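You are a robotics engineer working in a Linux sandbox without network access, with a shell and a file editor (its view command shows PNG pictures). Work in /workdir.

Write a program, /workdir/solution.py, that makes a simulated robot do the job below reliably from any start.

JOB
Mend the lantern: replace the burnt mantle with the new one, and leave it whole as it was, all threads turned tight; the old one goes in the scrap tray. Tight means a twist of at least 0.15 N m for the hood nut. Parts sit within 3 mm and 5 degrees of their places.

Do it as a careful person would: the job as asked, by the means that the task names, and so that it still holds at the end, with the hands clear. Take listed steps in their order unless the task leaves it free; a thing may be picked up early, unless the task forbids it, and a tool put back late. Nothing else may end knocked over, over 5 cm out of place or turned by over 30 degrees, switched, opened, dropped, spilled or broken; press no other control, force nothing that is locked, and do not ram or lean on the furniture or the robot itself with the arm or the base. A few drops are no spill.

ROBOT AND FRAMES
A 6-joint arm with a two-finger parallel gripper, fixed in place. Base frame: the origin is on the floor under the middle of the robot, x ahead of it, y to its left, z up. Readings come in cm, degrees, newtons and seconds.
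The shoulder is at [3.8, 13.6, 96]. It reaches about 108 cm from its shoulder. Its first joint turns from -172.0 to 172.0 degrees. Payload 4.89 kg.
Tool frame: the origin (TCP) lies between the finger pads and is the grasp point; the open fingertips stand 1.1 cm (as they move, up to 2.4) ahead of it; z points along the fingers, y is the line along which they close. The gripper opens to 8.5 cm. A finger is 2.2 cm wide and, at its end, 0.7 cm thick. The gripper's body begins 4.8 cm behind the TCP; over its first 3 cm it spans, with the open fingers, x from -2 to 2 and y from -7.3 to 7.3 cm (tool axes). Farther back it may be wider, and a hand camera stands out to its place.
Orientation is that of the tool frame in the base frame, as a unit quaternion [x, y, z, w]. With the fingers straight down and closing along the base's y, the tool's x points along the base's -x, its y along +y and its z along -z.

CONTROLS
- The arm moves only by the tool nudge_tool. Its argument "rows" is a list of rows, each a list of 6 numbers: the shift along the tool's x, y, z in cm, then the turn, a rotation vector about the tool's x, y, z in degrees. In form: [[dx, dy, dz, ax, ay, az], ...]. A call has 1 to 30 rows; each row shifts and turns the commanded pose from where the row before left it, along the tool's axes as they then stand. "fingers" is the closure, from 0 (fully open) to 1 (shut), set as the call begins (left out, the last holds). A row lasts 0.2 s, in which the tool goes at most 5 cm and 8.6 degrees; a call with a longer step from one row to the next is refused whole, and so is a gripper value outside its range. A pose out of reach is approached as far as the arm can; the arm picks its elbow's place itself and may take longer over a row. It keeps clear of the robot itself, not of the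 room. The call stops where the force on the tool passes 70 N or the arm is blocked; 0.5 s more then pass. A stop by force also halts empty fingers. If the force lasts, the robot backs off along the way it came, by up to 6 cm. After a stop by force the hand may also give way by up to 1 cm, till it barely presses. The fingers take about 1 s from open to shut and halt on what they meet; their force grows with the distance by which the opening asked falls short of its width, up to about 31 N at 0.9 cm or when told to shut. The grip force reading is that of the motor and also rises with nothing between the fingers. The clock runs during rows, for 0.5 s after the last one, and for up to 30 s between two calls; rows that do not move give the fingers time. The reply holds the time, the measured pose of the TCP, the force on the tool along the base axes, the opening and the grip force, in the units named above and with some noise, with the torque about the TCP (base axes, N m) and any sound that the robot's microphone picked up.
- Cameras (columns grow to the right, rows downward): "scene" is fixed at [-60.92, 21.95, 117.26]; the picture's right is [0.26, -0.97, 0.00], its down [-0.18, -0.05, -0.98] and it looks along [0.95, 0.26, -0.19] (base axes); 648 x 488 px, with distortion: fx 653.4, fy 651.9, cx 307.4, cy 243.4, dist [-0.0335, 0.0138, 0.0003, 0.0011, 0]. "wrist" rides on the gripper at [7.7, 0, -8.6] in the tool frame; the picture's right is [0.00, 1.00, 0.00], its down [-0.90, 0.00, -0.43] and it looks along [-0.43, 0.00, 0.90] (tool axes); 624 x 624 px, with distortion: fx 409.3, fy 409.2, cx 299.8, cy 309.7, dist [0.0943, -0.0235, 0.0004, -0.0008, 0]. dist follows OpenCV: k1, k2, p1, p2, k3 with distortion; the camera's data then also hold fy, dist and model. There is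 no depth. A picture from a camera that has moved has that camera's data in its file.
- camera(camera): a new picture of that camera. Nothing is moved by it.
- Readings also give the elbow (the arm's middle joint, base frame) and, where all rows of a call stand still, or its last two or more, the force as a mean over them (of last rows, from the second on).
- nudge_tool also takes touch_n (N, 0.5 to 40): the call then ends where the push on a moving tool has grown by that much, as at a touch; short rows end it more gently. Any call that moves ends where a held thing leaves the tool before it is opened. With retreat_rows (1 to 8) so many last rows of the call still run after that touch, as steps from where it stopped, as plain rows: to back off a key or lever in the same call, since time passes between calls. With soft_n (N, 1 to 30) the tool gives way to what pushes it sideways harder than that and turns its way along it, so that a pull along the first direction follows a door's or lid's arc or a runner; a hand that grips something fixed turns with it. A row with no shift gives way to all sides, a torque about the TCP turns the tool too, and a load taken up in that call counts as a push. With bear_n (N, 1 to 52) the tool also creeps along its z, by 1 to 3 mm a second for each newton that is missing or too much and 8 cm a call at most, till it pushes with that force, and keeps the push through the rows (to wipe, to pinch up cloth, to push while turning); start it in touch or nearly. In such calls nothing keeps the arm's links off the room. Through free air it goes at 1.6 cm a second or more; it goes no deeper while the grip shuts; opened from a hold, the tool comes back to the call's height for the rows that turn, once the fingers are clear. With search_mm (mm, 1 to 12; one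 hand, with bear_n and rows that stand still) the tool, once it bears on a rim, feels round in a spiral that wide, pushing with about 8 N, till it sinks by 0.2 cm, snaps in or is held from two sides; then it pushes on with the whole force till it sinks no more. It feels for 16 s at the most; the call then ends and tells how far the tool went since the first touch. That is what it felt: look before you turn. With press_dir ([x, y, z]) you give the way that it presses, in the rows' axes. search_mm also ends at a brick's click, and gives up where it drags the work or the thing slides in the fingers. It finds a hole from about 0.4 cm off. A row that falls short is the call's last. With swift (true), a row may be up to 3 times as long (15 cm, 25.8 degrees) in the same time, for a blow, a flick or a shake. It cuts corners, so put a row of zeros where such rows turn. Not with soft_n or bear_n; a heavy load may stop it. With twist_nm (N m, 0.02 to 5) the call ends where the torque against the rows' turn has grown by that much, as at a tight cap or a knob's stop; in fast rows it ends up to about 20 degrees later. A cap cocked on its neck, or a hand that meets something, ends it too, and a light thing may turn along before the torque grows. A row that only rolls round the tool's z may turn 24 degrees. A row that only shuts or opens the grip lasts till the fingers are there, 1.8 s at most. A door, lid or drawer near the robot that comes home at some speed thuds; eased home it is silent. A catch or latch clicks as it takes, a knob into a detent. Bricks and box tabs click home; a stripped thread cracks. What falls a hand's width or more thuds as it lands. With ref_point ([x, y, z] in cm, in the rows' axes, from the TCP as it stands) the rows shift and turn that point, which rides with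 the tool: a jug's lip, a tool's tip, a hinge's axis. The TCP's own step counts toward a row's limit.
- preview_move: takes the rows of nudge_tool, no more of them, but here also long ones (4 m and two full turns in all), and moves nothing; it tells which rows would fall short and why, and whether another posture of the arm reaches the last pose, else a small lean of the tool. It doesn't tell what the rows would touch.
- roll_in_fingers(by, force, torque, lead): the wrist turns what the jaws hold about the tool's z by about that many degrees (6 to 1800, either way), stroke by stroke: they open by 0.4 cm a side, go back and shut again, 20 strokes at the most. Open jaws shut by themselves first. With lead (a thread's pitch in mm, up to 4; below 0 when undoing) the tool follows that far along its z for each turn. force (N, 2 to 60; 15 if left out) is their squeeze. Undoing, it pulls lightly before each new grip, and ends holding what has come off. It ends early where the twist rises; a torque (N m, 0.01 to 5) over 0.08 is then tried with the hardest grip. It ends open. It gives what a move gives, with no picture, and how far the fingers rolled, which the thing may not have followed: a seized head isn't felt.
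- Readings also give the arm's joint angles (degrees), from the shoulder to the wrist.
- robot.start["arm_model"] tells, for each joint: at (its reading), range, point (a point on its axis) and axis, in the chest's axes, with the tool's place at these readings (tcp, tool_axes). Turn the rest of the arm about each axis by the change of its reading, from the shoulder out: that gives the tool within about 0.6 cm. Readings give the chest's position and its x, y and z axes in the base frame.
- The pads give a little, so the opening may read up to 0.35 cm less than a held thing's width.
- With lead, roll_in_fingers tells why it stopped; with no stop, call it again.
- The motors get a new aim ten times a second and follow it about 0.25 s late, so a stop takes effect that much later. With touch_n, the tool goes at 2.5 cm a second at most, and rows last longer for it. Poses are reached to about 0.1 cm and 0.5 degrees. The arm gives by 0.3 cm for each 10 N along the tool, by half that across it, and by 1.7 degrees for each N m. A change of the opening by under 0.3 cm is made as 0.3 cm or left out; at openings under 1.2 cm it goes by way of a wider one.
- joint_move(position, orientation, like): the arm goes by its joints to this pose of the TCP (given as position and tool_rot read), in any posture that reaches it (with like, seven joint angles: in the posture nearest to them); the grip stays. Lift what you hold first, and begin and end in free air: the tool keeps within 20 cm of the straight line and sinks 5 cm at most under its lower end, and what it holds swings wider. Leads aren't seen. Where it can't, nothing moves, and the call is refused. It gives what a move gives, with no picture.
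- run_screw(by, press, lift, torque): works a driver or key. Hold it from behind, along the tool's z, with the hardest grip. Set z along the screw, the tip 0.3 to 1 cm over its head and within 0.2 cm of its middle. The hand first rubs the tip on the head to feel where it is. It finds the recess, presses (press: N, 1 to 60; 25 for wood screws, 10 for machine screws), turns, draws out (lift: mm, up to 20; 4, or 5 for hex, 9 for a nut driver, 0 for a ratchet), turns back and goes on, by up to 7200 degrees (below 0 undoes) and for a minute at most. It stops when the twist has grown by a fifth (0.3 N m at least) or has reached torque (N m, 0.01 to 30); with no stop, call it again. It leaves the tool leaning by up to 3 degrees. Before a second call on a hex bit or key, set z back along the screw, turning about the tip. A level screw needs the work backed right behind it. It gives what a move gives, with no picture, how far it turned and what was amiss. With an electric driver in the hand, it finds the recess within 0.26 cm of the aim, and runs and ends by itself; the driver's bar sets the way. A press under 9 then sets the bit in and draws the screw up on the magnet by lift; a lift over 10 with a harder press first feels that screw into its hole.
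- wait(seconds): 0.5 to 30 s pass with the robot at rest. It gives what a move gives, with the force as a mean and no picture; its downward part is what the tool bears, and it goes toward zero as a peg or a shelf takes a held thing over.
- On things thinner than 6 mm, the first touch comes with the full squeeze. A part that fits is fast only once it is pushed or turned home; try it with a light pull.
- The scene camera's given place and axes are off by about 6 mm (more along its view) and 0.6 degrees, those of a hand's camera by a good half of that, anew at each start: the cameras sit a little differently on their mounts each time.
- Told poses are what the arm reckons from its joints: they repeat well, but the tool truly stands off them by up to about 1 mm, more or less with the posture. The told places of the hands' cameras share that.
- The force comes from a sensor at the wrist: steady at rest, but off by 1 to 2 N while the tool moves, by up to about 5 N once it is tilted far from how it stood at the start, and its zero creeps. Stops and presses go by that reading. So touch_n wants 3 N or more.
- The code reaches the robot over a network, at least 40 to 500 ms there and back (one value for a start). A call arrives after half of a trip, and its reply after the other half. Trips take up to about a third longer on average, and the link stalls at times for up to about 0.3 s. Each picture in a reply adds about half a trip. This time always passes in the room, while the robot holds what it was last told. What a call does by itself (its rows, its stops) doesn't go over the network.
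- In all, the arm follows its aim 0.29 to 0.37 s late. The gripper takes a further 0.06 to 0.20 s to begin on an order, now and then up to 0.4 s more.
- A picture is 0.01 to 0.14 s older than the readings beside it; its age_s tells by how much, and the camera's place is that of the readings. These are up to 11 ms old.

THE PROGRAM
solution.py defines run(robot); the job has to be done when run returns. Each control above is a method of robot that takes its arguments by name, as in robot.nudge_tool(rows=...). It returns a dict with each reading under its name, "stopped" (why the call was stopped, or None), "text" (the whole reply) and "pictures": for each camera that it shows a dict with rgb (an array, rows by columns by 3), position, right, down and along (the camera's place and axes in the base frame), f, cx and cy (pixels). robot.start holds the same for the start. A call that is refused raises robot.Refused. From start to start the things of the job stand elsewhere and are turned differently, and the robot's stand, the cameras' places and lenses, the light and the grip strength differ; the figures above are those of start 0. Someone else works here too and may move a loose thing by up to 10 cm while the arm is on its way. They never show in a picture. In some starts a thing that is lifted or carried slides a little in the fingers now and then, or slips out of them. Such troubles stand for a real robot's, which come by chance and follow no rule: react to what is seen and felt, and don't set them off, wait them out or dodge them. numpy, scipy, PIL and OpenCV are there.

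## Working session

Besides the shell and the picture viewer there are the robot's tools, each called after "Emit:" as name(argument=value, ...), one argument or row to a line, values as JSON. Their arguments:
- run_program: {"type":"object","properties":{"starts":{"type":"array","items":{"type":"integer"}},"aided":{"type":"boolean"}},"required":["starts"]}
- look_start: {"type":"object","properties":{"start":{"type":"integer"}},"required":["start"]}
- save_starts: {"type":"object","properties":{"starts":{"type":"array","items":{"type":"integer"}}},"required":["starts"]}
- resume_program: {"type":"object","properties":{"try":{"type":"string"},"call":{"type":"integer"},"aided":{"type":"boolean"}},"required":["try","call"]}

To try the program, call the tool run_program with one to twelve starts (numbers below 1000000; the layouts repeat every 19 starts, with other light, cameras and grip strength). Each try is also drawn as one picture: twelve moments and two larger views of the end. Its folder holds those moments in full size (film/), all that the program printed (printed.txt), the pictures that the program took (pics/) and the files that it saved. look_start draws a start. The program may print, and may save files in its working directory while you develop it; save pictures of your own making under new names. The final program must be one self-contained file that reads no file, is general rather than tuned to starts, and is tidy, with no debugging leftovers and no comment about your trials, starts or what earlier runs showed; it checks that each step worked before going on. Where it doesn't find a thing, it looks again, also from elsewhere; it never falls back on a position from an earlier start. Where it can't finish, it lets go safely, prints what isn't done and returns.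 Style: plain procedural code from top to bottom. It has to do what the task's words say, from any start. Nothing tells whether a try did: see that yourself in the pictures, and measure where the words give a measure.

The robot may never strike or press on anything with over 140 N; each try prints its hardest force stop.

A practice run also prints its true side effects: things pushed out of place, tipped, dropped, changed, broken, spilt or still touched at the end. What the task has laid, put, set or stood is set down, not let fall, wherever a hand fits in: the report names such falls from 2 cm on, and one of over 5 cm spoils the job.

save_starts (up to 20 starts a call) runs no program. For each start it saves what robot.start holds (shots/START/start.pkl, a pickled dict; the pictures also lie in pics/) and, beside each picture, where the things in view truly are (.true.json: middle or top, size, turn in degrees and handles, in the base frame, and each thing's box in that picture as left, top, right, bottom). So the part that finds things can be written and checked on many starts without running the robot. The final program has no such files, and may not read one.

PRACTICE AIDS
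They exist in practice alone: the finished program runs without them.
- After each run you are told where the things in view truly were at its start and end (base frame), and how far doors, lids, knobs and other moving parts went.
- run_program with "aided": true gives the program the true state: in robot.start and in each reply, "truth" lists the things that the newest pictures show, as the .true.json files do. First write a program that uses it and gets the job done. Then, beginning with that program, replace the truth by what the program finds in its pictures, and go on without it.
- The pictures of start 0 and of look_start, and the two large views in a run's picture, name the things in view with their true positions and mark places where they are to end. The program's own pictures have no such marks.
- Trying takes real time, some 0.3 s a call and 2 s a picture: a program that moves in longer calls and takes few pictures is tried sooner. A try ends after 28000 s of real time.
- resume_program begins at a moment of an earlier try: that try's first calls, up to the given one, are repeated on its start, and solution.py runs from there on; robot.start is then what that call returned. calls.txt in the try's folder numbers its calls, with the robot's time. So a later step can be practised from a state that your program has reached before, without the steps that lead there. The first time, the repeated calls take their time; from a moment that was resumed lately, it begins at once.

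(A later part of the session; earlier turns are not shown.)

```bash
cd /workdir; ls; wc -l main.py tail.py solution.py; sed -n 1,420p main.py
```

```text
aided1.py
dv.py
dv2.py
fix.pkl
fix2.pkl
lib0.py
main.py
main_ridge.py
mont.py
ov.py
pics
prof.py
runs
shots
solution.py
start0
t1.py
t10.py
t2.py
t3.py
t4.py
t5.py
t6.py
t7.py
t7g.py
t8.py
t9.py
tail.py
vis.py
  1248 main.py
    40 tail.py
  1288 solution.py
  2576 total
"""Replaces the burnt mantle of the gas lantern and puts the lantern together again.

The parts are found by fitting their turned shapes to the lines in the pictures. Lengths are in cm, angles in degrees.
"""
import cv2
import numpy as np
from scipy.optimize import least_squares
from scipy.spatial.transform import Rotation as Rot

UP = np.array([0.0, 0.0, 1.0])
STILL = [0.0] * 6

# Profiles of the turned parts: radius, height over the foot, and 1 where the edge is sharp.
SHAPES = {
    "base": [(0, 0, 0), (6.2, 0.03, 0), (6.28, 0.23, 0), (6.36, 2.68, 0), (6.22, 3.25, 0), (5.65, 3.85, 0),
             (4.6, 4.4, 0), (1.2, 4.8, 0), (1.2, 6.0, 0), (3.52, 6.02, 0), (3.61, 7.31, 1), (3.15, 7.31, 1),
             (2.92, 6.61, 0), (0.86, 6.6, 0), (0.87, 7.79, 0), (0.37, 7.8, 0), (0.39, 18.26, 0), (0.3, 18.4, 0),
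             (0.3, 19.36, 0), (0.21, 19.51, 0), (0, 19.5, 0)],
    "mantle": [(0, 0.1, 0), (0.42, 0.1, 1), (1.05, 0, 1), (1.05, 0.5, 0), (1.38, 0.98, 0), (1.52, 1.78, 0),
               (1.52, 2.92, 0), (1.38, 3.72, 0), (1.05, 4.2, 0), (1.05, 4.7, 1), (0.42, 4.56, 1), (0, 4.55, 0)],
    "globe": [(0, 0, 0), (2.66, 0, 1), (2.9, 0, 1), (2.9, 8.0, 1), (2.66, 8.0, 1), (0, 8.0, 0)],
    "cap": [(0, 0, 0), (2.49, 0.02, 1), (2.5, 0.6, 0), (2.95, 0.58, 1), (3.0, 0.91, 1), (1.38, 0.9, 0),
            (1.38, 2.3, 1), (0.44, 2.3, 1), (0, 2.29, 0)],
    "hood": [(0, 0.05, 0), (4.97, 0.05, 1), (4.98, 0.28, 0), (2.05, 1.81, 0), (2.06, 3.38, 1), (0.44, 3.4, 1),
             (0, 3.39, 0)],
    "nut": [(0, 0, 0), (0.32, 0, 1), (0.81, 0, 1), (0.8, 0.3, 0), (1.16, 0.28, 0), (1.19, 1.3, 0), (0.97, 1.6, 0),
            (0, 1.59, 0)],
}
SHAPES["burnt"] = SHAPES["mantle"]
HEIGHT = {name: max(z for _, z, _ in shape) for name, shape in SHAPES.items()}
RADIUS = {name: max(r for r, _, _ in shape) for name, shape in SHAPES.items()}
TITLE = {"base": "the lantern", "burnt": "the burnt mantle", "mantle": "the new mantle", "globe": "the globe",
         "cap": "the heat cap", "hood": "the hood", "nut": "the hood nut"}
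# Height of each part's foot over the lantern's foot when it is in its place.
SEAT = {"burnt": 7.8, "mantle": 7.8, "globe": 6.6, "cap": 14.0, "hood": 15.1, "nut": 18.5}
OUTSIDE = {name: SEAT[name] for name in ("hood", "nut")}
# The tilts at which a part can come to rest.
RESTS = {"base": (0,), "burnt": (0, 90), "mantle": (0, 90), "globe": (0, 90), "cap": (0, 131, 180), "hood": (0, 180),
         "nut": (0, 90, 180)}
# For a standing part: the height of the grip and the least height of the fingertips over its foot, the width there,
# whether it bears the hardest grip, and the leans of the hand with which it can go on and off the rod.
GRIP = {
    "nut": {"at": 0.8, "floor": 0.24, "width": 2.25, "hard": True, "leans": (0,)},
    "hood": {"at": 2.6, "floor": 2.1, "width": 4.0, "hard": True, "leans": (0, 15, 30)},
    "cap": {"at": 1.6, "floor": 1.24, "width": 2.7, "hard": True, "leans": (0, 15, 30)},
    "globe": {"at": 7.7, "floor": 0.2, "width": 5.8, "hard": False, "leans": (0, 15, 30)},
    "mantle": {"at": 2.35, "floor": 0.2, "width": 2.9, "hard": False, "leans": (33,)},
}
GRIP["burnt"] = GRIP["mantle"]
NUT_TOP = SEAT["nut"] + HEIGHT["nut"]
BOARD_THICKNESS = 1.5
TRAY_FLOOR, TRAY_RIM = 0.4, 3.0
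PITCH, THREAD = 0.1, 0.6
NUT_OPEN = 3.6
SPARE = 1.5
PAD = 1.15
ANY_LEAN = (0, 15, -15, 30, -30)
FEELERS = [(0, 0), (0, 0), (0.15, 0), (-0.15, 0), (0, 0.15), (0, -0.15), (0.3, 0), (-0.3, 0)]
TIGHT = 0.28
ROLL_LIMIT = 168
CELL = 0.04

SOLIDS = {}
S = {}


class Mishap(Exception):
    """A step didn't work; it is worth looking again and starting it over."""


class Unfinished(Exception):
    """The job can't be finished."""


# ---------------------------------------------------------------- geometry

def unit(v):
    return np.asarray(v, float) / np.linalg.norm(v)


def heading(yaw):
    return np.array([np.cos(np.radians(yaw)), np.sin(np.radians(yaw)), 0.0])


def yaw_of(v):
    return np.degrees(np.arctan2(v[1], v[0]))


def turn(rotvec):
    return cv2.Rodrigues(np.radians(np.asarray(rotvec, float)))[0]


def down(yaw, lean=0.0):
    """Tool axes with the fingers down and leaning towards the yaw; the camera is on the opposite side."""
    return turn([0, 0, yaw]) @ turn([0, -lean, 0]) @ np.diag([-1.0, 1.0, -1.0])


def tip_ahead(width):
    """How far the fingertips stand ahead of the TCP at this opening."""
    return 1.1 + 5.3 * (np.sqrt(1 - (0.656 - (8.5 - width) / 11.43) ** 2) - 0.755)


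def part(name, foot, axis=UP):
    return {"name": name, "foot": np.array(foot, float), "axis": np.array(axis, float)}


def stack(foot, heights):
    """The lantern's base at this foot, and parts on its rod at these heights."""
    return [part("base", foot)] + [part(name, foot + height * UP) for name, height in heights.items()]


def middle(thing):
    return thing["foot"] + thing["axis"] * HEIGHT[thing["name"]] / 2


def tilt_of(thing):
    return np.degrees(np.arccos(np.clip(thing["axis"][2], -1, 1)))


def extent(thing, way):
    """How far a part stands out from its middle along a direction."""
    along = thing["axis"] @ way
    across = np.sqrt(max(1 - along ** 2, 0))
    return max((z - HEIGHT[thing["name"]] / 2) * along + r * across for r, z, _ in SHAPES[thing["name"]])


def shifted(thing, change):
    """A part shifted by the first three numbers and turned about its middle by the last three."""
    axis = turn(change[3:]) @ thing["axis"]
    return part(thing["name"], middle(thing) + change[:3] - axis * HEIGHT[thing["name"]] / 2, axis)


def beyond(area, points):
    """How far points lie outside a level rectangle; negative inside it."""
    return (np.abs((points[..., :2] - area["centre"]) @ area["axes"]) - area["half"]).max(-1)


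def ground(points):
    """Height of the table, board or tray under the points."""
    z = S["lantern"][2] - BOARD_THICKNESS * (beyond(S["board"], points) > 0)
    return z if S["tray"] is None else z + TRAY_FLOOR * (beyond(S["tray"], points) < -1)


def resting(name, place, axis=UP):
    """A part with its middle over a place, come to rest on what is there."""
    thing = part(name, [0, 0, 0], axis)
    centre = [place[0], place[1], ground(place) + extent(thing, -UP)]
    return part(name, centre - middle(thing), axis)


def level_grid(centre, radius, step):
    g = np.arange(-radius, radius + step / 2, step)
    return centre + np.stack(np.meshgrid(g, g, [0.0]), -1)[:, :, 0]


# ---------------------------------------------------------------- pictures

def project(pic, points):
    d = (points - pic["eye"]) @ pic["axes"]
    depth = np.maximum(d[..., 2], 0.1)
    x, y = np.clip(d[..., 0] / depth, -1.3, 1.3), np.clip(d[..., 1] / depth, -1.3, 1.3)
    k1, k2, p1, p2, k3 = pic["dist"]
    r2 = x * x + y * y
    g = 1 + r2 * (k1 + r2 * (k2 + r2 * k3))
    return np.stack([pic["cx"] + pic["f"] * (x * g + 2 * p1 * x * y + p2 * (r2 + 2 * x * x)),
                     pic["cy"] + pic["fy"] * (y * g + p1 * (r2 + 2 * y * y) + 2 * p2 * x * y)], -1)


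def rays(pic, pixels):
    lens = np.array([[pic["f"], 0, pic["cx"]], [0, pic["fy"], pic["cy"]], [0, 0, 1]])
    xy = cv2.undistortPoints(np.asarray(pixels, float).reshape(-1, 1, 2), lens, pic["dist"])[:, 0]
    d = np.column_stack([xy, np.ones(len(xy))]) @ pic["axes"].T
    return d / np.linalg.norm(d, axis=1, keepdims=True)


def sample(image, pixels):
    flat = pixels.reshape(-1, 2).astype(np.float32)
    n = len(flat)
    flat = np.pad(flat, ((0, 512 - n % 512), (0, 0))).reshape(-1, 512, 2)
    out = cv2.remap(image, flat, None, cv2.INTER_LINEAR, borderMode=cv2.BORDER_CONSTANT)
    return out.reshape((-1,) + image.shape[2:])[:n].reshape(pixels.shape[:-1] + image.shape[2:])


def mounted(pic, fix):
    """The picture with its camera shifted and turned by the correction of its mount."""
    return dict(pic, eye=pic["told_eye"] + pic["told_axes"] @ fix[:3], axes=pic["told_axes"] @ turn(fix[3:]))


def prepare(raw, hand=None):
    """Makes maps of the colour ratios and of the edges from a picture."""
    u, _, v = np.linalg.svd(np.column_stack([raw["right"], raw["down"], raw["along"]]))
    pic = {"f": raw["f"], "fy": raw.get("fy", raw["f"]), "cx": raw["cx"], "cy": raw["cy"], "hand": hand,
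           "dist": np.array(raw.get("dist", np.zeros(5)), float), "size": np.array(raw["rgb"].shape[1::-1]),
           "told_eye": np.array(raw["position"], float), "told_axes": u @ v}
    rgb = raw["rgb"].astype(np.float32)
    soft = cv2.GaussianBlur(rgb, (0, 0), 0.9)
    logs = np.log(soft + 8)
    pic["colour"] = np.dstack([logs[..., 0] - logs[..., 1], logs[..., 2] - logs[..., 1], logs.mean(2)])
    level = cv2.GaussianBlur(rgb, (0, 0), 4) + 15
    mix = np.array([[0.15, 0.15, 0.15], [1, -1, 0], [0, -1, 1]], np.float32).T
    gx = (cv2.Sobel(soft, cv2.CV_32F, 1, 0, scale=0.125) / level) @ mix
    gy = (cv2.Sobel(soft, cv2.CV_32F, 0, 1, scale=0.125) / level) @ mix
    pic["edge"] = np.dstack([(gx * gx).sum(2), 2 * (gx * gy).sum(2), (gy * gy).sum(2)]) / 0.03 ** 2
    return mounted(pic, np.zeros(6))


def strength(pic, name, pixels, normals):
    """Strength of an edge across the normals; about 1 for a clear one. The edges of glass are fainter."""
    t, nx, ny = sample(pic["edge"], pixels), normals[..., 0], normals[..., 1]
    edge = np.sqrt(np.maximum(t[..., 0] * nx * nx + t[..., 1] * nx * ny + t[..., 2] * ny * ny, 0))
    return edge * (1.5 if name == "globe" else 1.0)


def inside(thing, points):
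    name = thing["name"]
    if name not in SOLIDS:
        corners = np.round(np.array(SHAPES[name])[:, :2] / CELL).astype(np.int32) + [0, 3]
        solid = np.zeros((corners[:, 1].max() + 4, corners[:, 0].max() + 4), np.uint8)
        SOLIDS[name] = cv2.erode(cv2.fillPoly(solid, [corners], 1), np.ones((3, 3), np.uint8)) > 0
    solid = SOLIDS[name]
    d = points - thing["foot"]
    z = d @ thing["axis"]
    r = np.sqrt(np.maximum((d * d).sum(-1) - z * z, 0))
    return solid[np.clip(z / CELL + 3.5, 0, solid.shape[0] - 1).astype(int),
                 np.clip(r / CELL + 0.5, 0, solid.shape[1] - 1).astype(int)]


def in_view(pic, points):
    """Which points are in the picture and not behind the gripper."""
    pixels = project(pic, points)
    seen = ((pixels >= 4) & (pixels < pic["size"] - 4)).all(-1)
    if pic["hand"] is None:
        return seen
    p, R, width = pic["hand"]
    eye, d = (pic["eye"] - p) @ R, (points - pic["eye"]) @ R
    d = np.where(np.abs(d) < 1e-6, 1e-6, d)
    tip, h = tip_ahead(width), width / 2
    boxes = [((-2.1, -9, -20), (2.1, 9, -4.6))]
    for x, y0, y1, z in ((1.25, h - 0.08, h + 0.95, tip + 0.15), (1.0, h + 0.5, h + 1.5, tip - 1.0),
                         (1.5, h - 0.2, h + 2.0, tip - 3.4), (1.5, h, h + 4.2, tip - 4.2),
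                         (2.15, min(h - 0.3, 1.3), 9, tip - 5.3)):
        boxes += [((-x, y0, -20), (x, y1, z)), ((-x, -y1, -20), (x, -y0, z))]
    for low, high in boxes:
        a, b = (np.array(low) - eye) / d, (np.array(high) - eye) / d
        enter, leave = np.minimum(a, b).max(-1), np.maximum(a, b).min(-1)
        seen &= ~((enter < leave) & (enter < 1) & (leave > 0))
    return seen


def in_sight(pic, points, things):
    """Which points are in view and not behind any of the things, glass apart."""
    seen = in_view(pic, points)
    to_eye = pic["eye"] - points[seen]
    steps = np.r_[np.arange(0.12, 4, 0.14), np.arange(4, 24, 0.25)]
    way = points[seen, None] + (to_eye / np.linalg.norm(to_eye, axis=1, keepdims=True))[:, None] * steps[:, None]
    free = np.ones(len(way), bool)
    for thing in things:
        if thing["name"] != "globe":
            free &= ~inside(thing, way).any(1)
    seen[seen] = free
    return seen


def outline(pic, thing, others, gap=4.0):
    """A part's visible outline points, from its foot and a gap in pixels apart, and their normals in the picture."""
    shape = np.array(SHAPES[thing["name"]], float)
    across = unit(np.cross([0.0, 1.0, 0.0] if abs(thing["axis"][1]) < 0.9 else [1.0, 0.0, 0.0], thing["axis"]))
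    axes = np.array([across, np.cross(thing["axis"], across), thing["axis"]])
    eye = axes @ (pic["eye"] - thing["foot"])
    rho, bearing = max(np.hypot(eye[0], eye[1]), 1e-6), np.arctan2(eye[1], eye[0])
    nr, nz = np.diff(shape[:, 1]), -np.diff(shape[:, 0])
    points, tangents = [], []
    for i in range(1, len(shape) - 1):
        r, z, sharp = shape[i]
        spacing = gap * np.hypot(rho, eye[2] - z) / pic["f"]
        a = np.linspace(0, 2 * np.pi, int(max(2 * np.pi * r / spacing, 8)), endpoint=False)
        below, above = (nr[j] * (rho * np.cos(a - bearing) - r) + nz[j] * (eye[2] - z) > 0 for j in (i - 1, i))
        if thing["name"] == "globe":
            a = a[below if z == 0 else above]
        else:
            a = a[(below != above) | (below & (sharp > 0))]
        points.append(np.column_stack([r * np.cos(a), r * np.sin(a), z + 0 * a]))
        tangents.append(np.column_stack([-np.sin(a), np.cos(a), 0 * a]))
        limb = (r - nz[i] * (eye[2] - z) / nr[i]) / rho if abs(nr[i]) > 0.2 else 2
        if abs(limb) < 1 and (thing["name"] != "globe" or tilt_of(thing) > 45):
            for a in (bearing + np.arccos(limb), bearing - np.arccos(limb)):
                ends = np.array([[q[0] * np.cos(a), q[0] * np.sin(a), q[1]] for q in shape[i:i + 2]])
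                n = int(np.linalg.norm(np.diff(project(pic, thing["foot"] + ends @ axes), axis=0)) / gap + 0.5)
                points.append(ends[0] + np.outer((np.arange(n) + 0.5) / max(n, 1), ends[1] - ends[0]))
                tangents.append(np.tile(unit(ends[1] - ends[0]), (n, 1)))
    arms, tangents = np.vstack(points) @ axes, np.vstack(tangents) @ axes
    seen = in_sight(pic, thing["foot"] + arms, [thing, *others])
    arms, tangents = arms[seen], tangents[seen]
    along = project(pic, thing["foot"] + arms + 0.02 * tangents) - project(pic, thing["foot"] + arms)
    return arms, along[:, ::-1] * [1, -1] / (np.linalg.norm(along, axis=1, keepdims=True) + 1e-9)


def match(pic, thing, others, reach):
    """Finds for each outline point the best line within reach (pixels): where it is, its weight and how far off."""
    arms, normals = outline(pic, thing, others)
    pixels = project(pic, thing["foot"] + arms)
    s = np.arange(-reach - 0.5, reach + 0.6, 0.5)
    line = pixels[:, None] + normals[:, None] * s[:, None]
    side = 1.5 * normals[:, None, ::-1] * [1, -1]
    g = sum(strength(pic, thing["name"], line + k * side, normals[:, None]) for k in (-1, 0, 1)) / 3
    peak = (g[:, 1:-1] >= g[:, :-2]) & (g[:, 1:-1] > g[:, 2:])
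    k = np.argmax(peak * np.sqrt(g[:, 1:-1]) * np.exp(-(s[1:-1] / reach) ** 2), 1)
    i = np.arange(len(k))
    a, b, c = g[i, k], g[i, k + 1], g[i, k + 2]
    off = s[k + 1] + 0.25 * np.clip((c - a) / np.maximum(2 * b - a - c, 1e-6), -1, 1)
    return arms, normals, pixels + normals * off[:, None], peak[i, k] * np.clip(b / 0.8, 0, 1), off


def views(pic, things, others=()):
    return [(pic, thing, [o for o in [*things, *others] if o is not thing]) for thing in things]


def share_on_lines(scene):
    found = [match(*view, 3) for view in scene]
    good = np.concatenate([(weight > 0.4) & (np.abs(off) < 1.5) for _, _, _, weight, off in found])
    return good.sum() / max(len(good), 20)


def fit(scene, sigma, reaches=(6, 4, 2.5, 2)):
    """Fits the numbers that scene() turns into views to the pictures' lines; they are expected within sigma of zero.

    Returns the numbers and the share of the outlines that then lies on lines."""
    x = np.zeros(len(sigma))
    for reach in reaches:
        before = scene(x)
        found = [match(*view, reach) for view in before]

        def misses(v):
            out = [v / sigma]
            for (pic, thing, _), (_, was, _), (arms, normals, goal, weight, _) in zip(scene(v), before, found):
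                points = thing["foot"] + arms + np.cross(np.cross(was["axis"], thing["axis"]), arms)
                e = ((project(pic, points) - goal) * normals).sum(1) / (0.3 * reach)
                out.append(weight * np.sign(e) * np.sqrt(np.log1p(e * e)))
            return np.concatenate(out)

        x = least_squares(misses, x, x_scale=sigma, max_nfev=6).x
    return x, share_on_lines(scene(x))


def refit(pic, things, ways, others=(), reaches=(6, 4, 2.5, 2)):
    """Moves things together along the ways (shifts and turns of a likely size) till they fit the picture."""
    ways = np.array(ways, float)
    x, score = fit(lambda v: views(pic, [shifted(t, v @ ways) for t in things], others), np.ones(len(ways)), reaches)
    return [shifted(t, x @ ways) for t in things], score


def slide_to_lines(pic, thing, others, radius):
    """The part shifted level, within the radius, to where most of its outline lies on lines, and how well it does."""
    arms, normals = outline(pic, thing, others, gap=6.0)
    step = 1.7 * np.linalg.norm(pic["eye"] - middle(thing)) / pic["f"]
    shifts = level_grid(np.zeros(3), radius, max(step, radius / 25)).reshape(-1, 3)
    pixels = project(pic, thing["foot"] + shifts[:, None] + arms)
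    scores = np.tanh(strength(pic, thing["name"], pixels, normals) / 1.5).sum(1) / max(len(arms), 15)
    return part(thing["name"], thing["foot"] + shifts[np.argmax(scores)], thing["axis"]), scores.max()


def coloured_like(pic, name, points):
    """From 0 to 1, how far the colour at the points is that of a part, the tray or the board."""
    red, blue, light = np.moveaxis(sample(pic["colour"], project(pic, points)) - S["wood"], -1, 0)
    grey = (blue > 0.23) & (np.abs(red + 0.17) < 0.16)
    like = {"board": (red > -0.06) & (red < 0.15) & (blue > -0.25) & (blue < 0.085), "tray": red > 0.4,
            "base": red < -0.33, "hood": red < -0.33,
            "nut": ((blue < -0.27) & (red < 0.35)) | ((light > 0.35) & (red < -0.1) & (blue < 0.2)),
            "cap": grey, "mantle": grey & (light > -0.05), "burnt": grey & (light < 0.05)}[name]
    return (like * in_view(pic, points)).astype(np.float32)


# ---------------------------------------------------------------- finding things in pictures

def spot_lantern(pic):
    """The foot of the whole lantern, from its green tank and hood, anywhere within the arm's reach; or None."""
    red, blue, _ = np.moveaxis(pic["colour"], -1, 0)
    green = (np.clip((-red - 0.08) / 0.15, 0, 1) * (blue < 0)).astype(np.float32)
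    pixels = np.argwhere(green[::3, ::3] > 0.5)[:, ::-1] * 3
    if len(pixels) < 20:
        return None
    aims = rays(pic, pixels[::len(pixels) // 600 + 1])
    front = -aims * [1, 1, 0] / np.linalg.norm(aims[:, :2], axis=1, keepdims=True)
    probes = np.array([(r * np.cos(a), r * np.sin(a), z, weight) for a in np.radians(np.arange(-90, 91, 22.5))
                       for r, z, weight in ((5.8, 2, 1), (4.4, 15.4, 1), (7.2, 0.5, -1))]
                      + [(0, y, z, -1.5) for y, z in ((-5.9, 15.3), (5.9, 15.3), (-7.2, 2.5), (7.2, 2.5), (0, 19.3))])
    arms = probes[:, :1] * front[:, None] + probes[:, 1:2] * np.cross(UP, front)[:, None] + probes[:, 2:3] * UP
    feet = pic["eye"] + aims * np.geomspace(20, 300, 70)[:, None, None] - 16.5 * UP
    scores = sample(green, project(pic, feet[:, :, None] + arms)) @ probes[:, 3]
    scores[np.linalg.norm(feet - S["shoulder"], axis=2) > 110] = -np.inf
    best, best_score = None, 0.6
    for _ in range(3):
        foot = feet[np.unravel_index(np.argmax(scores), scores.shape)]
        scores[np.linalg.norm(feet - foot, axis=2) < 4] = -np.inf
        far = np.linalg.norm(foot - pic["eye"])
        reaches = [reach for reach in (16, 10, 6, 4) if reach < 1.5 * pic["f"] / far] + [2.5, 2]
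        things, score = refit(pic, stack(foot, OUTSIDE), 0.05 * far * np.eye(3, 6), reaches=reaches)
        if score > best_score:
            best, best_score = things[0]["foot"], score
    return best


def spot_area(pics, name, height):
    """The level rectangle round the largest patch with the colour of the board or the tray; or None."""
    cells = level_grid(S["lantern"] + height * UP, 60, 0.5)
    mask = np.max([coloured_like(pic, name, cells) for pic in pics], axis=0).astype(np.uint8)
    count, labels, stats, _ = cv2.connectedComponentsWithStats(cv2.morphologyEx(mask, cv2.MORPH_OPEN, np.ones((3, 3))))
    if count < 2:
        return None
    patch = cells[labels == 1 + np.argmax(stats[1:, cv2.CC_STAT_AREA])][:, :2]
    centre, size, angle = cv2.minAreaRect(patch.astype(np.float32))
    angle += 90 * (size[1] > size[0])
    angle += 180 * (heading(angle + 90) @ (S["lantern"] - S["shoulder"]) < 0)
    return {"centre": np.array(centre), "axes": np.array([heading(angle), heading(angle + 90)])[:, :2].T,
            "half": np.sort(size)[::-1] / 2 + 0.25}


def spot_tray(pics):
    tray = spot_area(pics, "tray", TRAY_RIM)
    return tray if tray is not None and np.abs(tray["half"] - [8.5, 6.5]).max() < 1.7 else None
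```

```bash
cd /workdir; sed -n 420,830p main.py
```

```text
    return tray if tray is not None and np.abs(tray["half"] - [8.5, 6.5]).max() < 1.7 else None


def known_things(but=None):
    things = stack(S["lantern"], S["on_rod"]) + list(S["loose"].values())
    return [thing for thing in things if thing["name"] != but]


def fit_resting(pic, thing):
    """Fits a part that rests on the board, the table or the tray to a picture."""
    ways = [[1, 0, 0, 0, 0, 0], [0, 1, 0, 0, 0, 0]] + [[0, 0, 0, 0, 0, 15]] * bool(10 < tilt_of(thing) < 170)
    (thing,), score = refit(pic, [thing], ways, known_things(but=thing["name"]), reaches=(4, 2.5, 2))
    if thing["name"] not in ("globe", "base"):
        score *= min(coloured_like(pic, thing["name"], level_grid(middle(thing), 0.6 * RADIUS[thing["name"]], 0.2))
                     .mean() / 0.25, 1)
    return thing, score


def likely_places(pic, name):
    """Places on and round the board that are worth a closer search for a part, and how far round them to search."""
    cells = level_grid(np.r_[S["board"]["centre"], 0], S["board"]["half"][0] + 8, 0.25)
    cells[..., 2] = ground(cells) + min(HEIGHT[name] / 2, 3)
    allowed = (beyond(S["board"], cells) < 12) & in_view(pic, cells)
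    if name == "globe":
        return cells[::28, ::28][allowed[::28, ::28]], 3.7
    for other in known_things(but=name):
        if other["name"] != "globe" and name != "base":
            allowed &= np.linalg.norm((cells - middle(other))[..., :2], axis=2) > 0.9 * RADIUS[other["name"]]
    like = coloured_like(pic, name, cells)
    inner, outer = (int(4 * k * RADIUS[name]) | 1 for k in (1.6, 4))
    peaks = (cv2.blur(like, (inner, inner)) - 0.8 * cv2.blur(like, (outer, outer))) * allowed
    places = []
    while len(places) < 4 and peaks.max() > 0.2:
        places.append(cells[np.unravel_index(np.argmax(peaks), peaks.shape)])
        peaks[np.linalg.norm(cells - places[-1], axis=2) < 1.5 * RADIUS[name]] = 0
    return places, 0.7 + 0.4 * RADIUS[name]


def best_pose(pic, name, places, radius, tilts):
    """The pose of a resting part near the places that fits the picture best, and its score."""
    yaws = range(0, 180 if name in ("mantle", "burnt", "globe") else 360, 15)
    axes = [turn(tilt * heading(yaw + 90)) @ UP for tilt in tilts for yaw in (yaws if tilt % 180 else [0])]
    others = known_things(but=name)
    guesses = [slide_to_lines(pic, resting(name, place, axis), others, radius) for place in places for axis in axes]
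    fits = []
    for thing, _ in sorted(guesses, key=lambda guess: -guess[1]):
        body = level_grid(middle(thing), 0.7 * RADIUS[name], 0.35 * RADIUS[name]).reshape(-1, 3)
        if len(fits) < 4 and in_sight(pic, np.vstack([body, body + extent(thing, UP) * UP]), others).mean() > 0.75:
            fits.append(fit_resting(pic, resting(name, middle(thing), thing["axis"])))
    return max(fits, key=lambda found: found[1], default=(None, 0))


def spot_part(pic, name):
    """A part that stands or lies anywhere in the picture; or None."""
    places, radius = likely_places(pic, name)
    thing, score = best_pose(pic, name, places, radius, [0])
    if score < 0.9:
        thing, score = max((thing, score), best_pose(pic, name, places, radius, RESTS[name][1:]), key=lambda f: f[1])
    return thing if score > 0.7 else None


# ---------------------------------------------------------------- moving

def tool_now():
    """The measured place and axes of the tool."""
    return np.array(S["reply"]["position"], float), Rot.from_quat(S["reply"]["tool_rot"]).as_matrix()


def wrist_angle():
    return S["reply"]["joint angles"][-1]


def yaw_and_lean():
    """The commanded yaw and lean; the yaw is counted as the wrist has wound, so it may pass 180 degrees."""
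    wound = S["reply"]["joint angles"][0] - wrist_angle()
    yaw = wound + (yaw_of(S["R"][:, 1]) - 90 - wound + 180) % 360 - 180
    return yaw, np.degrees(np.arctan2(S["R"][:, 2] @ heading(yaw), -S["R"][2, 2]))


def nudge(rows, **options):
    """Runs rows, keeps track of the commanded pose, and notices when a held part is gone."""
    S["reply"] = reply = S["robot"].nudge_tool(rows=np.array(rows, float).tolist(), **options)
    for row in rows:
        S["p"], S["R"] = S["p"] + S["R"] @ row[:3], S["R"] @ turn(row[3:])
    if reply["stopped"] or "out of reach" in reply["text"]:
        S["p"], S["R"] = tool_now()
    if S["held"] and reply["gripper_width"] < S["held"]["width"] - 0.36:
        S["held"] = None
        raise Mishap("it slipped out of the fingers")
    return reply


def move(p, yaw=None, lean=None, step=4.0, **options):
    """Goes straight to a pose; tells whether it was stopped on the way."""
    yaw0, lean0 = yaw_and_lean()
    swing = np.array([0 if yaw is None else yaw - yaw0, 0 if lean is None else lean - lean0])
    shift = np.array(p, float) - S["p"]
    n = int(max(np.linalg.norm(shift) / step, np.linalg.norm(swing) / 7)) + 1
    axes = [S["R"]] + [down(*([yaw0, lean0] + swing * (i + 1) / n)) for i in range(n)]
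    rows = [np.r_[a.T @ shift / n, Rot.from_matrix(a.T @ b).as_rotvec(degrees=True)] for a, b in zip(axes, axes[1:])]
    for i in range(0, n, 30):
        if nudge(rows[i:i + 30], **options)["stopped"]:
            return True
    return False


def go(p, yaw=None, lean=None, step=4.0):
    """Goes to a pose through free air."""
    if move(p, yaw, lean, step) and move(p, yaw, lean, 0.5, touch_n=6):
        raise Mishap("the hand was stopped on its way")


def feel(rise, step, touch=4):
    """Goes straight up or down, slowly, till it touches something; tells whether it did."""
    return move(S["p"] + rise * UP, step=step, touch_n=touch)


def settle():
    """Takes out what is left between the commanded and the measured pose."""
    p, R = S["p"], S["R"]
    for _ in range(3):
        now_p, now_R = tool_now()
        twist = Rot.from_matrix(now_R.T @ R).as_rotvec(degrees=True)
        if np.linalg.norm((p - now_p)[:2]) < 0.05 and abs((p - now_p)[2]) < 0.1 and np.linalg.norm(twist) < 0.4:
            return
        nudge([0.8 * np.r_[np.clip(R.T @ (p - now_p), -1, 1), np.clip(twist, -3, 3)]])
        S["p"], S["R"] = p, R


def jaws(width):
    return nudge([STILL], fingers=float(np.clip(1 - width / 8.5, 0, 1)))["gripper_width"]


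def roll(angle, rise=0.0, **options):
    """Rolls about the tool's z, and then rises along it; tells whether it was stopped."""
    n = int(abs(angle) / 23) + 1
    return bool(nudge([[0, 0, 0, 0, 0, angle / n]] * n + [[0, 0, -rise, 0, 0, 0]] * bool(rise), **options)["stopped"])


def held_part(p, R):
    """The held part as it stands with the tool at this pose."""
    return part(S["held"]["name"], p + R @ S["held"]["foot"], R @ S["held"]["axis"])


def take_as_held(thing, width):
    p, R = tool_now()
    S["held"] = {"name": thing["name"], "foot": (thing["foot"] - p) @ R, "axis": thing["axis"] @ R, "width": width}


def hang(p, thing=None):
    """How far the hand, or the part in it, reaches below the TCP."""
    return 2.7 if thing is None else max(2.7, p[2] - middle(thing)[2] + extent(thing, -UP))


def clear_height(p, thing=None):
    """The height of the TCP at which the hand, with this part in it, passes over the lantern."""
    return S["lantern"][2] + (NUT_TOP if "nut" in S["on_rod"] else HEIGHT["base"]) + 1.3 + hang(p, thing)


def rise_clear(*poses):
    """Goes straight up till the hand passes over everything, also when turned to these axes; gives that height."""
    z = max(clear_height(S["p"], S["held"] and held_part(S["p"], R)) for R in (S["R"], *poses))
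    if S["p"][2] < z - 0.05:
        go([*S["p"][:2], z], step=2.0)
    return z


def travel(p, yaw, lean):
    """Goes up, and across to over a place."""
    z = rise_clear(down(yaw, lean))
    go([p[0], p[1], max(z, p[2])], yaw, lean)


# ---------------------------------------------------------------- planning

def arm_at(angles):
    """The points and axes of the joints and the pose of the tool at these joint angles."""
    arm = S["arm"]
    R, t, points, axes = arm["chest axes"], arm["chest"], [], []
    for point, axis, change in zip(arm["point"], arm["axis"], angles - arm["at"]):
        points.append(R @ point + t)
        axes.append(R @ axis)
        step = turn(axes[-1] * change)
        R, t = step @ R, step @ (t - points[-1]) + points[-1]
    return np.array(points), np.array(axes), R @ arm["tcp"] + t, R @ arm["tool_axes"].T


def posture(p, yaw, lean):
    """The joints' points with the tool at this pose; None if the arm can't take it with ease."""
    arm, R = S["arm"], down(yaw, lean)
    angles = arm["at"].copy()
    angles[0] += yaw_of(p - S["shoulder"]) - yaw_of(arm_at(angles)[2] - S["shoulder"])
    angles[-1] = angles[0] - yaw
    for _ in range(30):
        points, axes, tcp, tool = arm_at(angles)
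        miss = np.r_[p - tcp, 30 * cv2.Rodrigues(R @ tool.T)[0].ravel()]
        if np.linalg.norm(miss) < 0.05:
            free = (angles > arm["range"][:, 0] + 8) & (angles < arm["range"][:, 1] - 8)
            return points if free[np.ptp(arm["range"], axis=1) > 0].all() and 20 < angles[-2] < 160 else None
        jacobian = np.hstack([np.cross(axes, tcp - points), 30 * axes]).T
        change = np.degrees(jacobian.T @ np.linalg.solve(jacobian @ jacobian.T + 0.5 * np.eye(6), miss))
        angles += change / max(1, np.abs(change).max() / 20)
    return None


def obstacles(but=()):
    """Upright cylinders (x, y, radius, top) round all that stands on the table."""
    x, y, z = S["lantern"]
    out = list(S["blocked"])
    if "base" not in but:
        out += [(x, y, radius, z + top) for radius, top in ((6.4, 3.6), (5.4, 4.6), (3.7, 7.4), (0.5, NUT_TOP))]
        out += [(x, y, RADIUS[name], z + height + HEIGHT[name]) for name, height in S["on_rod"].items()]
    for name, thing in S["loose"].items():
        if name not in but:
            radius = max(extent(thing, heading(yaw)) for yaw in range(0, 360, 30))
            out.append((*middle(thing)[:2], radius, middle(thing)[2] + extent(thing, UP)))
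    if "tray" not in but:
        tray = S["tray"]
        out += [(*(tray["centre"] + tray["axes"] @ ((tray["half"] - 3.2) * (u, v))), 3.5, z + TRAY_RIM)
                for u in (-1, -0.33, 0.33, 1) for v in (-1, 0, 1)]
    return np.array(out + [(0, 0, 0, -100)])


def room_for(thing, p, yaw, lean, width):
    """The least gap round the hand and wrist when they come down to a part; -inf where the arm can't go."""
    joints = posture(p, yaw, lean)
    if joints is None or posture([p[0], p[1], clear_height(p, thing)], yaw, lean) is None:
        return -np.inf
    h, tip = min(width + SPARE, 8.5) / 2, tip_ahead(width)
    fingers = [(x, side * y, z, r) for side in (-1, 1) for x, y, z, r in (
        (-0.6, h + 0.35, tip - 0.5, 0.5), (0.6, h + 0.35, tip - 0.5, 0.5), (0, h + 0.4, tip - 2.2, 1.1),
        (0, h + 1.2, tip - 4.2, 1.4), (0, 0.35 * h + 3.9, -6.2, 2.0))]
    balls = np.array(fingers + [(0, 0, -7, 2.5), (0, 0, -11, 4.2), (0, 0, -16, 4.5), (8.3, 0, -10, 3.2)])
    centres = np.vstack([p + balls[:, :3] @ down(yaw, lean).T, joints[-3:], joints[-3:].mean(0)])
    radii = np.r_[balls[:, 3], [6.0] * 4]
    but = [thing["name"]] + ["base"] * (np.linalg.norm((thing["foot"] - S["lantern"])[:2]) < 1)
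    others = obstacles(but + ["tray"] * (beyond(S["tray"], middle(thing)) < 0))
    aside = np.linalg.norm(centres[:, None, :2] - others[:, :2], axis=2) - others[:, 2]
    gaps = np.hypot(np.maximum(aside, 0), np.maximum(centres[:, 2:] - others[:, 3], 0)).min(1) - radii
    heights = centres[:, 2] - S["lantern"][2]
    # What stands behind the board or beside it isn't surveyed, so the hand goes there only if it has to.
    along, back = ((centres[:, :2] - S["board"]["centre"]) @ S["board"]["axes"]).T
    unknown = np.minimum(S["board"]["half"][0] + 5 - np.abs(along), S["board"]["half"][1] + 2 + 0.25 * heights - back)
    unknown = (unknown - radii).min()
    return min(gaps.min(), (heights - radii)[len(fingers):].min(), max(unknown, 0.3 + 0.03 * unknown))


def grip_place(thing, yaw, lean, width):
    """Where the TCP has to be to grip a part, with the fingertips clear of what is under them."""
    grip = GRIP[thing["name"]]
    if tilt_of(thing) < 10:
        pad, floor = thing["foot"] + grip["at"] * UP, thing["foot"][2] + grip["floor"]
    else:
        pad, floor = middle(thing), ground(middle(thing)) + 0.2
    pad[2] = max(pad[2], floor + PAD * np.cos(np.radians(lean)) + 1.1 * abs(np.sin(np.radians(lean))))
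    return pad - (tip_ahead(width) - PAD) * down(yaw, lean)[:, 2]


def easy_yaws(first=None, every=15):
    """Yaws of the hand at these intervals, those that face away from the shoulder first."""
    first = S["yaw"] if first is None else first
    yaws = first + np.arange(-360, 361, every)
    return sorted(yaws[np.abs(yaws - S["yaw"]) < 170], key=lambda yaw: abs(yaw - S["yaw"]))


def holds_on(thing, leans):
    """The ways (yaw, lean, width) to grip a part, the easiest first."""
    name, tilt = thing["name"], tilt_of(thing)
    width = GRIP[name]["width"] if tilt < 10 or name != "cap" else 2 * RADIUS[name]
    if not 10 < tilt < 170:
        return [(yaw, lean, width) for lean in leans for yaw in easy_yaws()]
    holds = [(yaw, lean, width) for lean in leans for yaw in easy_yaws(yaw_of(thing["axis"]), 180)]
    if name in ("mantle", "burnt"):
        holds += [(yaw, lean, HEIGHT[name]) for lean in leans for yaw in easy_yaws(yaw_of(thing["axis"]) + 90, 180)]
    return holds


def roomiest(holds, things, least):
    """The first hold with ample room at all the things, else the one with most, if that is the least needed."""
    best, most = None, least
    for hold in holds:
        room = min(room_for(thing, grip_place(thing, *hold[:3]), *hold[:3]) for thing in things)
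        if room > 1.0:
            return hold
        if room > most + 0.02:
            best, most = hold, room
    return best


def place_for_held(place, yaw, lean):
    """The held part at rest over a place with the hand turned so, and where the TCP is then."""
    turned = held_part(np.zeros(3), down(yaw, lean))
    thing = resting(turned["name"], place, turned["axis"])
    return thing, thing["foot"] - turned["foot"]


def free_place(yaws, lean):
    """A clear place on the board for the held part, near the lantern, and the first of the yaws that suits it."""
    name = S["held"]["name"]
    cells = level_grid(S["lantern"], 46, 2.0).reshape(-1, 3)
    others = obstacles()
    if "mantle" in S["loose"]:
        lane = middle(S["loose"]["mantle"]) - np.outer([0, 6, 12], heading(S["yaw"]))
        others = np.vstack([others, [(x, y, 3.0, 0) for x, y, _ in lane]])
    gaps = (np.linalg.norm(cells[:, None, :2] - others[:, :2], axis=2) - others[:, 2]).min(1) - RADIUS[name]
    edge = -beyond(S["board"], cells) - RADIUS[name]
    far = np.linalg.norm((cells - S["shoulder"])[:, :2], axis=1)
    score = (np.minimum(np.minimum(gaps, edge + 1), 5.5) - 0.05 * np.linalg.norm(cells - S["lantern"], axis=1)
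             - 0.3 * np.maximum(far - 80, 0))
    for i in np.argsort(-score)[:150]:
        for yaw in yaws:
            thing, p = place_for_held(cells[i], yaw, lean)
            if min(gaps[i], edge[i]) > 1.5 and room_for(thing, p, yaw, lean, S["held"]["width"]) > 1.5:
                return cells[i], yaw
    raise Unfinished(f"there is no free place for {TITLE[name]}")


# ---------------------------------------------------------------- looking

def look():
    raw = S["robot"].camera(camera="wrist")["pictures"]["wrist"]
    return mounted(prepare(raw, (*tool_now(), S["reply"]["gripper_width"])), S["fix"])


def look_from_above(place, yaw):
    """A wide view of a place, from as near to it as the arm reaches."""
    p = np.r_[place[:2], S["lantern"][2] + 30] - 6 * heading(yaw)
    for _ in range(20):
        if posture(p, yaw, 0) is None:
            p -= 2 * heading(yaw_of(p - S["shoulder"]))
    travel(p, yaw, 0)
    return look()


def lookouts(first):
    """Wide views of the table: round a place first, then all along the board, facing one way after the other."""
    yield look_from_above(first, S["yaw"])
    board = S["board"]
    places = [board["centre"] + board["axes"][:, 0] * board["half"][0] * k for k in (-0.65, -0.3, 0.05, 0.45)]
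    places.sort(key=lambda place: np.linalg.norm(place - first[:2]))
    for swing in (0, 90, -90):
        for place in places:
            yield look_from_above(place, S["yaw"] + swing)


def measure_lantern(pic):
    """Brings the lantern's place up to date, also if it was moved; tells whether it is in the picture."""
    others = list(S["loose"].values()) + ([held_part(*tool_now())] if S["held"] else [])

    def fitted(foot):
        base, *above = stack(foot, S["on_rod"])
        (base,), score = refit(pic, [base], 0.5 * np.eye(2, 6), above + others)
        return base["foot"], score

    foot, score = fitted(S["lantern"])
    if score < 0.7:
        guesses = [slide_to_lines(pic, part("base", [*place[:2], foot[2]]), others, 5)[0]["foot"]
                   for place in likely_places(pic, "base")[0]]
        foot, score = max([(foot, score)] + [fitted(guess) for guess in guesses], key=lambda found: found[1])
    if score >= 0.6:
        S["lantern"] = foot
    return score >= 0.6


def measure_held(pic):
    """Brings the held part's pose in the fingers up to date: it may have slid down or turned between the pads."""
    p, R = tool_now()
    was, others = held_part(p, R), known_things()
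    shifts = [np.r_[size * way, 0, 0, 0] for size, way in zip((0.3, 0.1, 0.4), R.T)]
    thing, score = None, 0
    for slide in (0 * UP, 0.5 * R[:, 2], -0.6 * UP, R[:, 2], -1.2 * UP, 0.5 * UP):
        if score < 0.7:
            (guess,), guess_score = refit(pic, [shifted(was, np.r_[slide, 0, 0, 0])], shifts, others)
            if guess_score > score + 0.03:
                thing, score = guess, guess_score
    if thing is not None:
        (tilted,), tilted_score = refit(pic, [thing], shifts + [np.r_[0, 0, 0, 6 * R[:, 1]]], others, (8, 5, 3, 2))
        if tilted_score > score + 0.07:
            thing, score = tilted, tilted_score
    if score < 0.5:
        raise Mishap("it isn't seen in the fingers as it should be")
    take_as_held(thing, S["held"]["width"])


def spot_on_rod(pic, name, heights):
    """The one of these heights at which a part is seen on the rod; or None."""
    others = known_things(but=name)
    for height in heights:
        guess = part(name, S["lantern"] + height * UP)
        (thing,), score = refit(pic, [guess], np.diag([0.1, 0.1, 0.4, 0, 0, 0])[:3], others)
        if score > 0.68 and np.linalg.norm((thing["foot"] - guess["foot"])[:2]) < 0.3:
            found = thing["foot"][2] - S["lantern"][2]
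            return SEAT[name] if found < SEAT[name] + 0.3 else found
    return None


def where(name):
    if name in S["on_rod"]:
        return part(name, S["lantern"] + S["on_rod"][name] * UP)
    return S["loose"].get(name)


def forget(name):
    S["on_rod"].pop(name, None)
    S["loose"].pop(name, None)


def measure(name, radius):
    """Measures a part anew from where the hand is; it has to be within the radius of where it was."""
    pic, was = look(), where(name)
    if name in S["on_rod"]:
```

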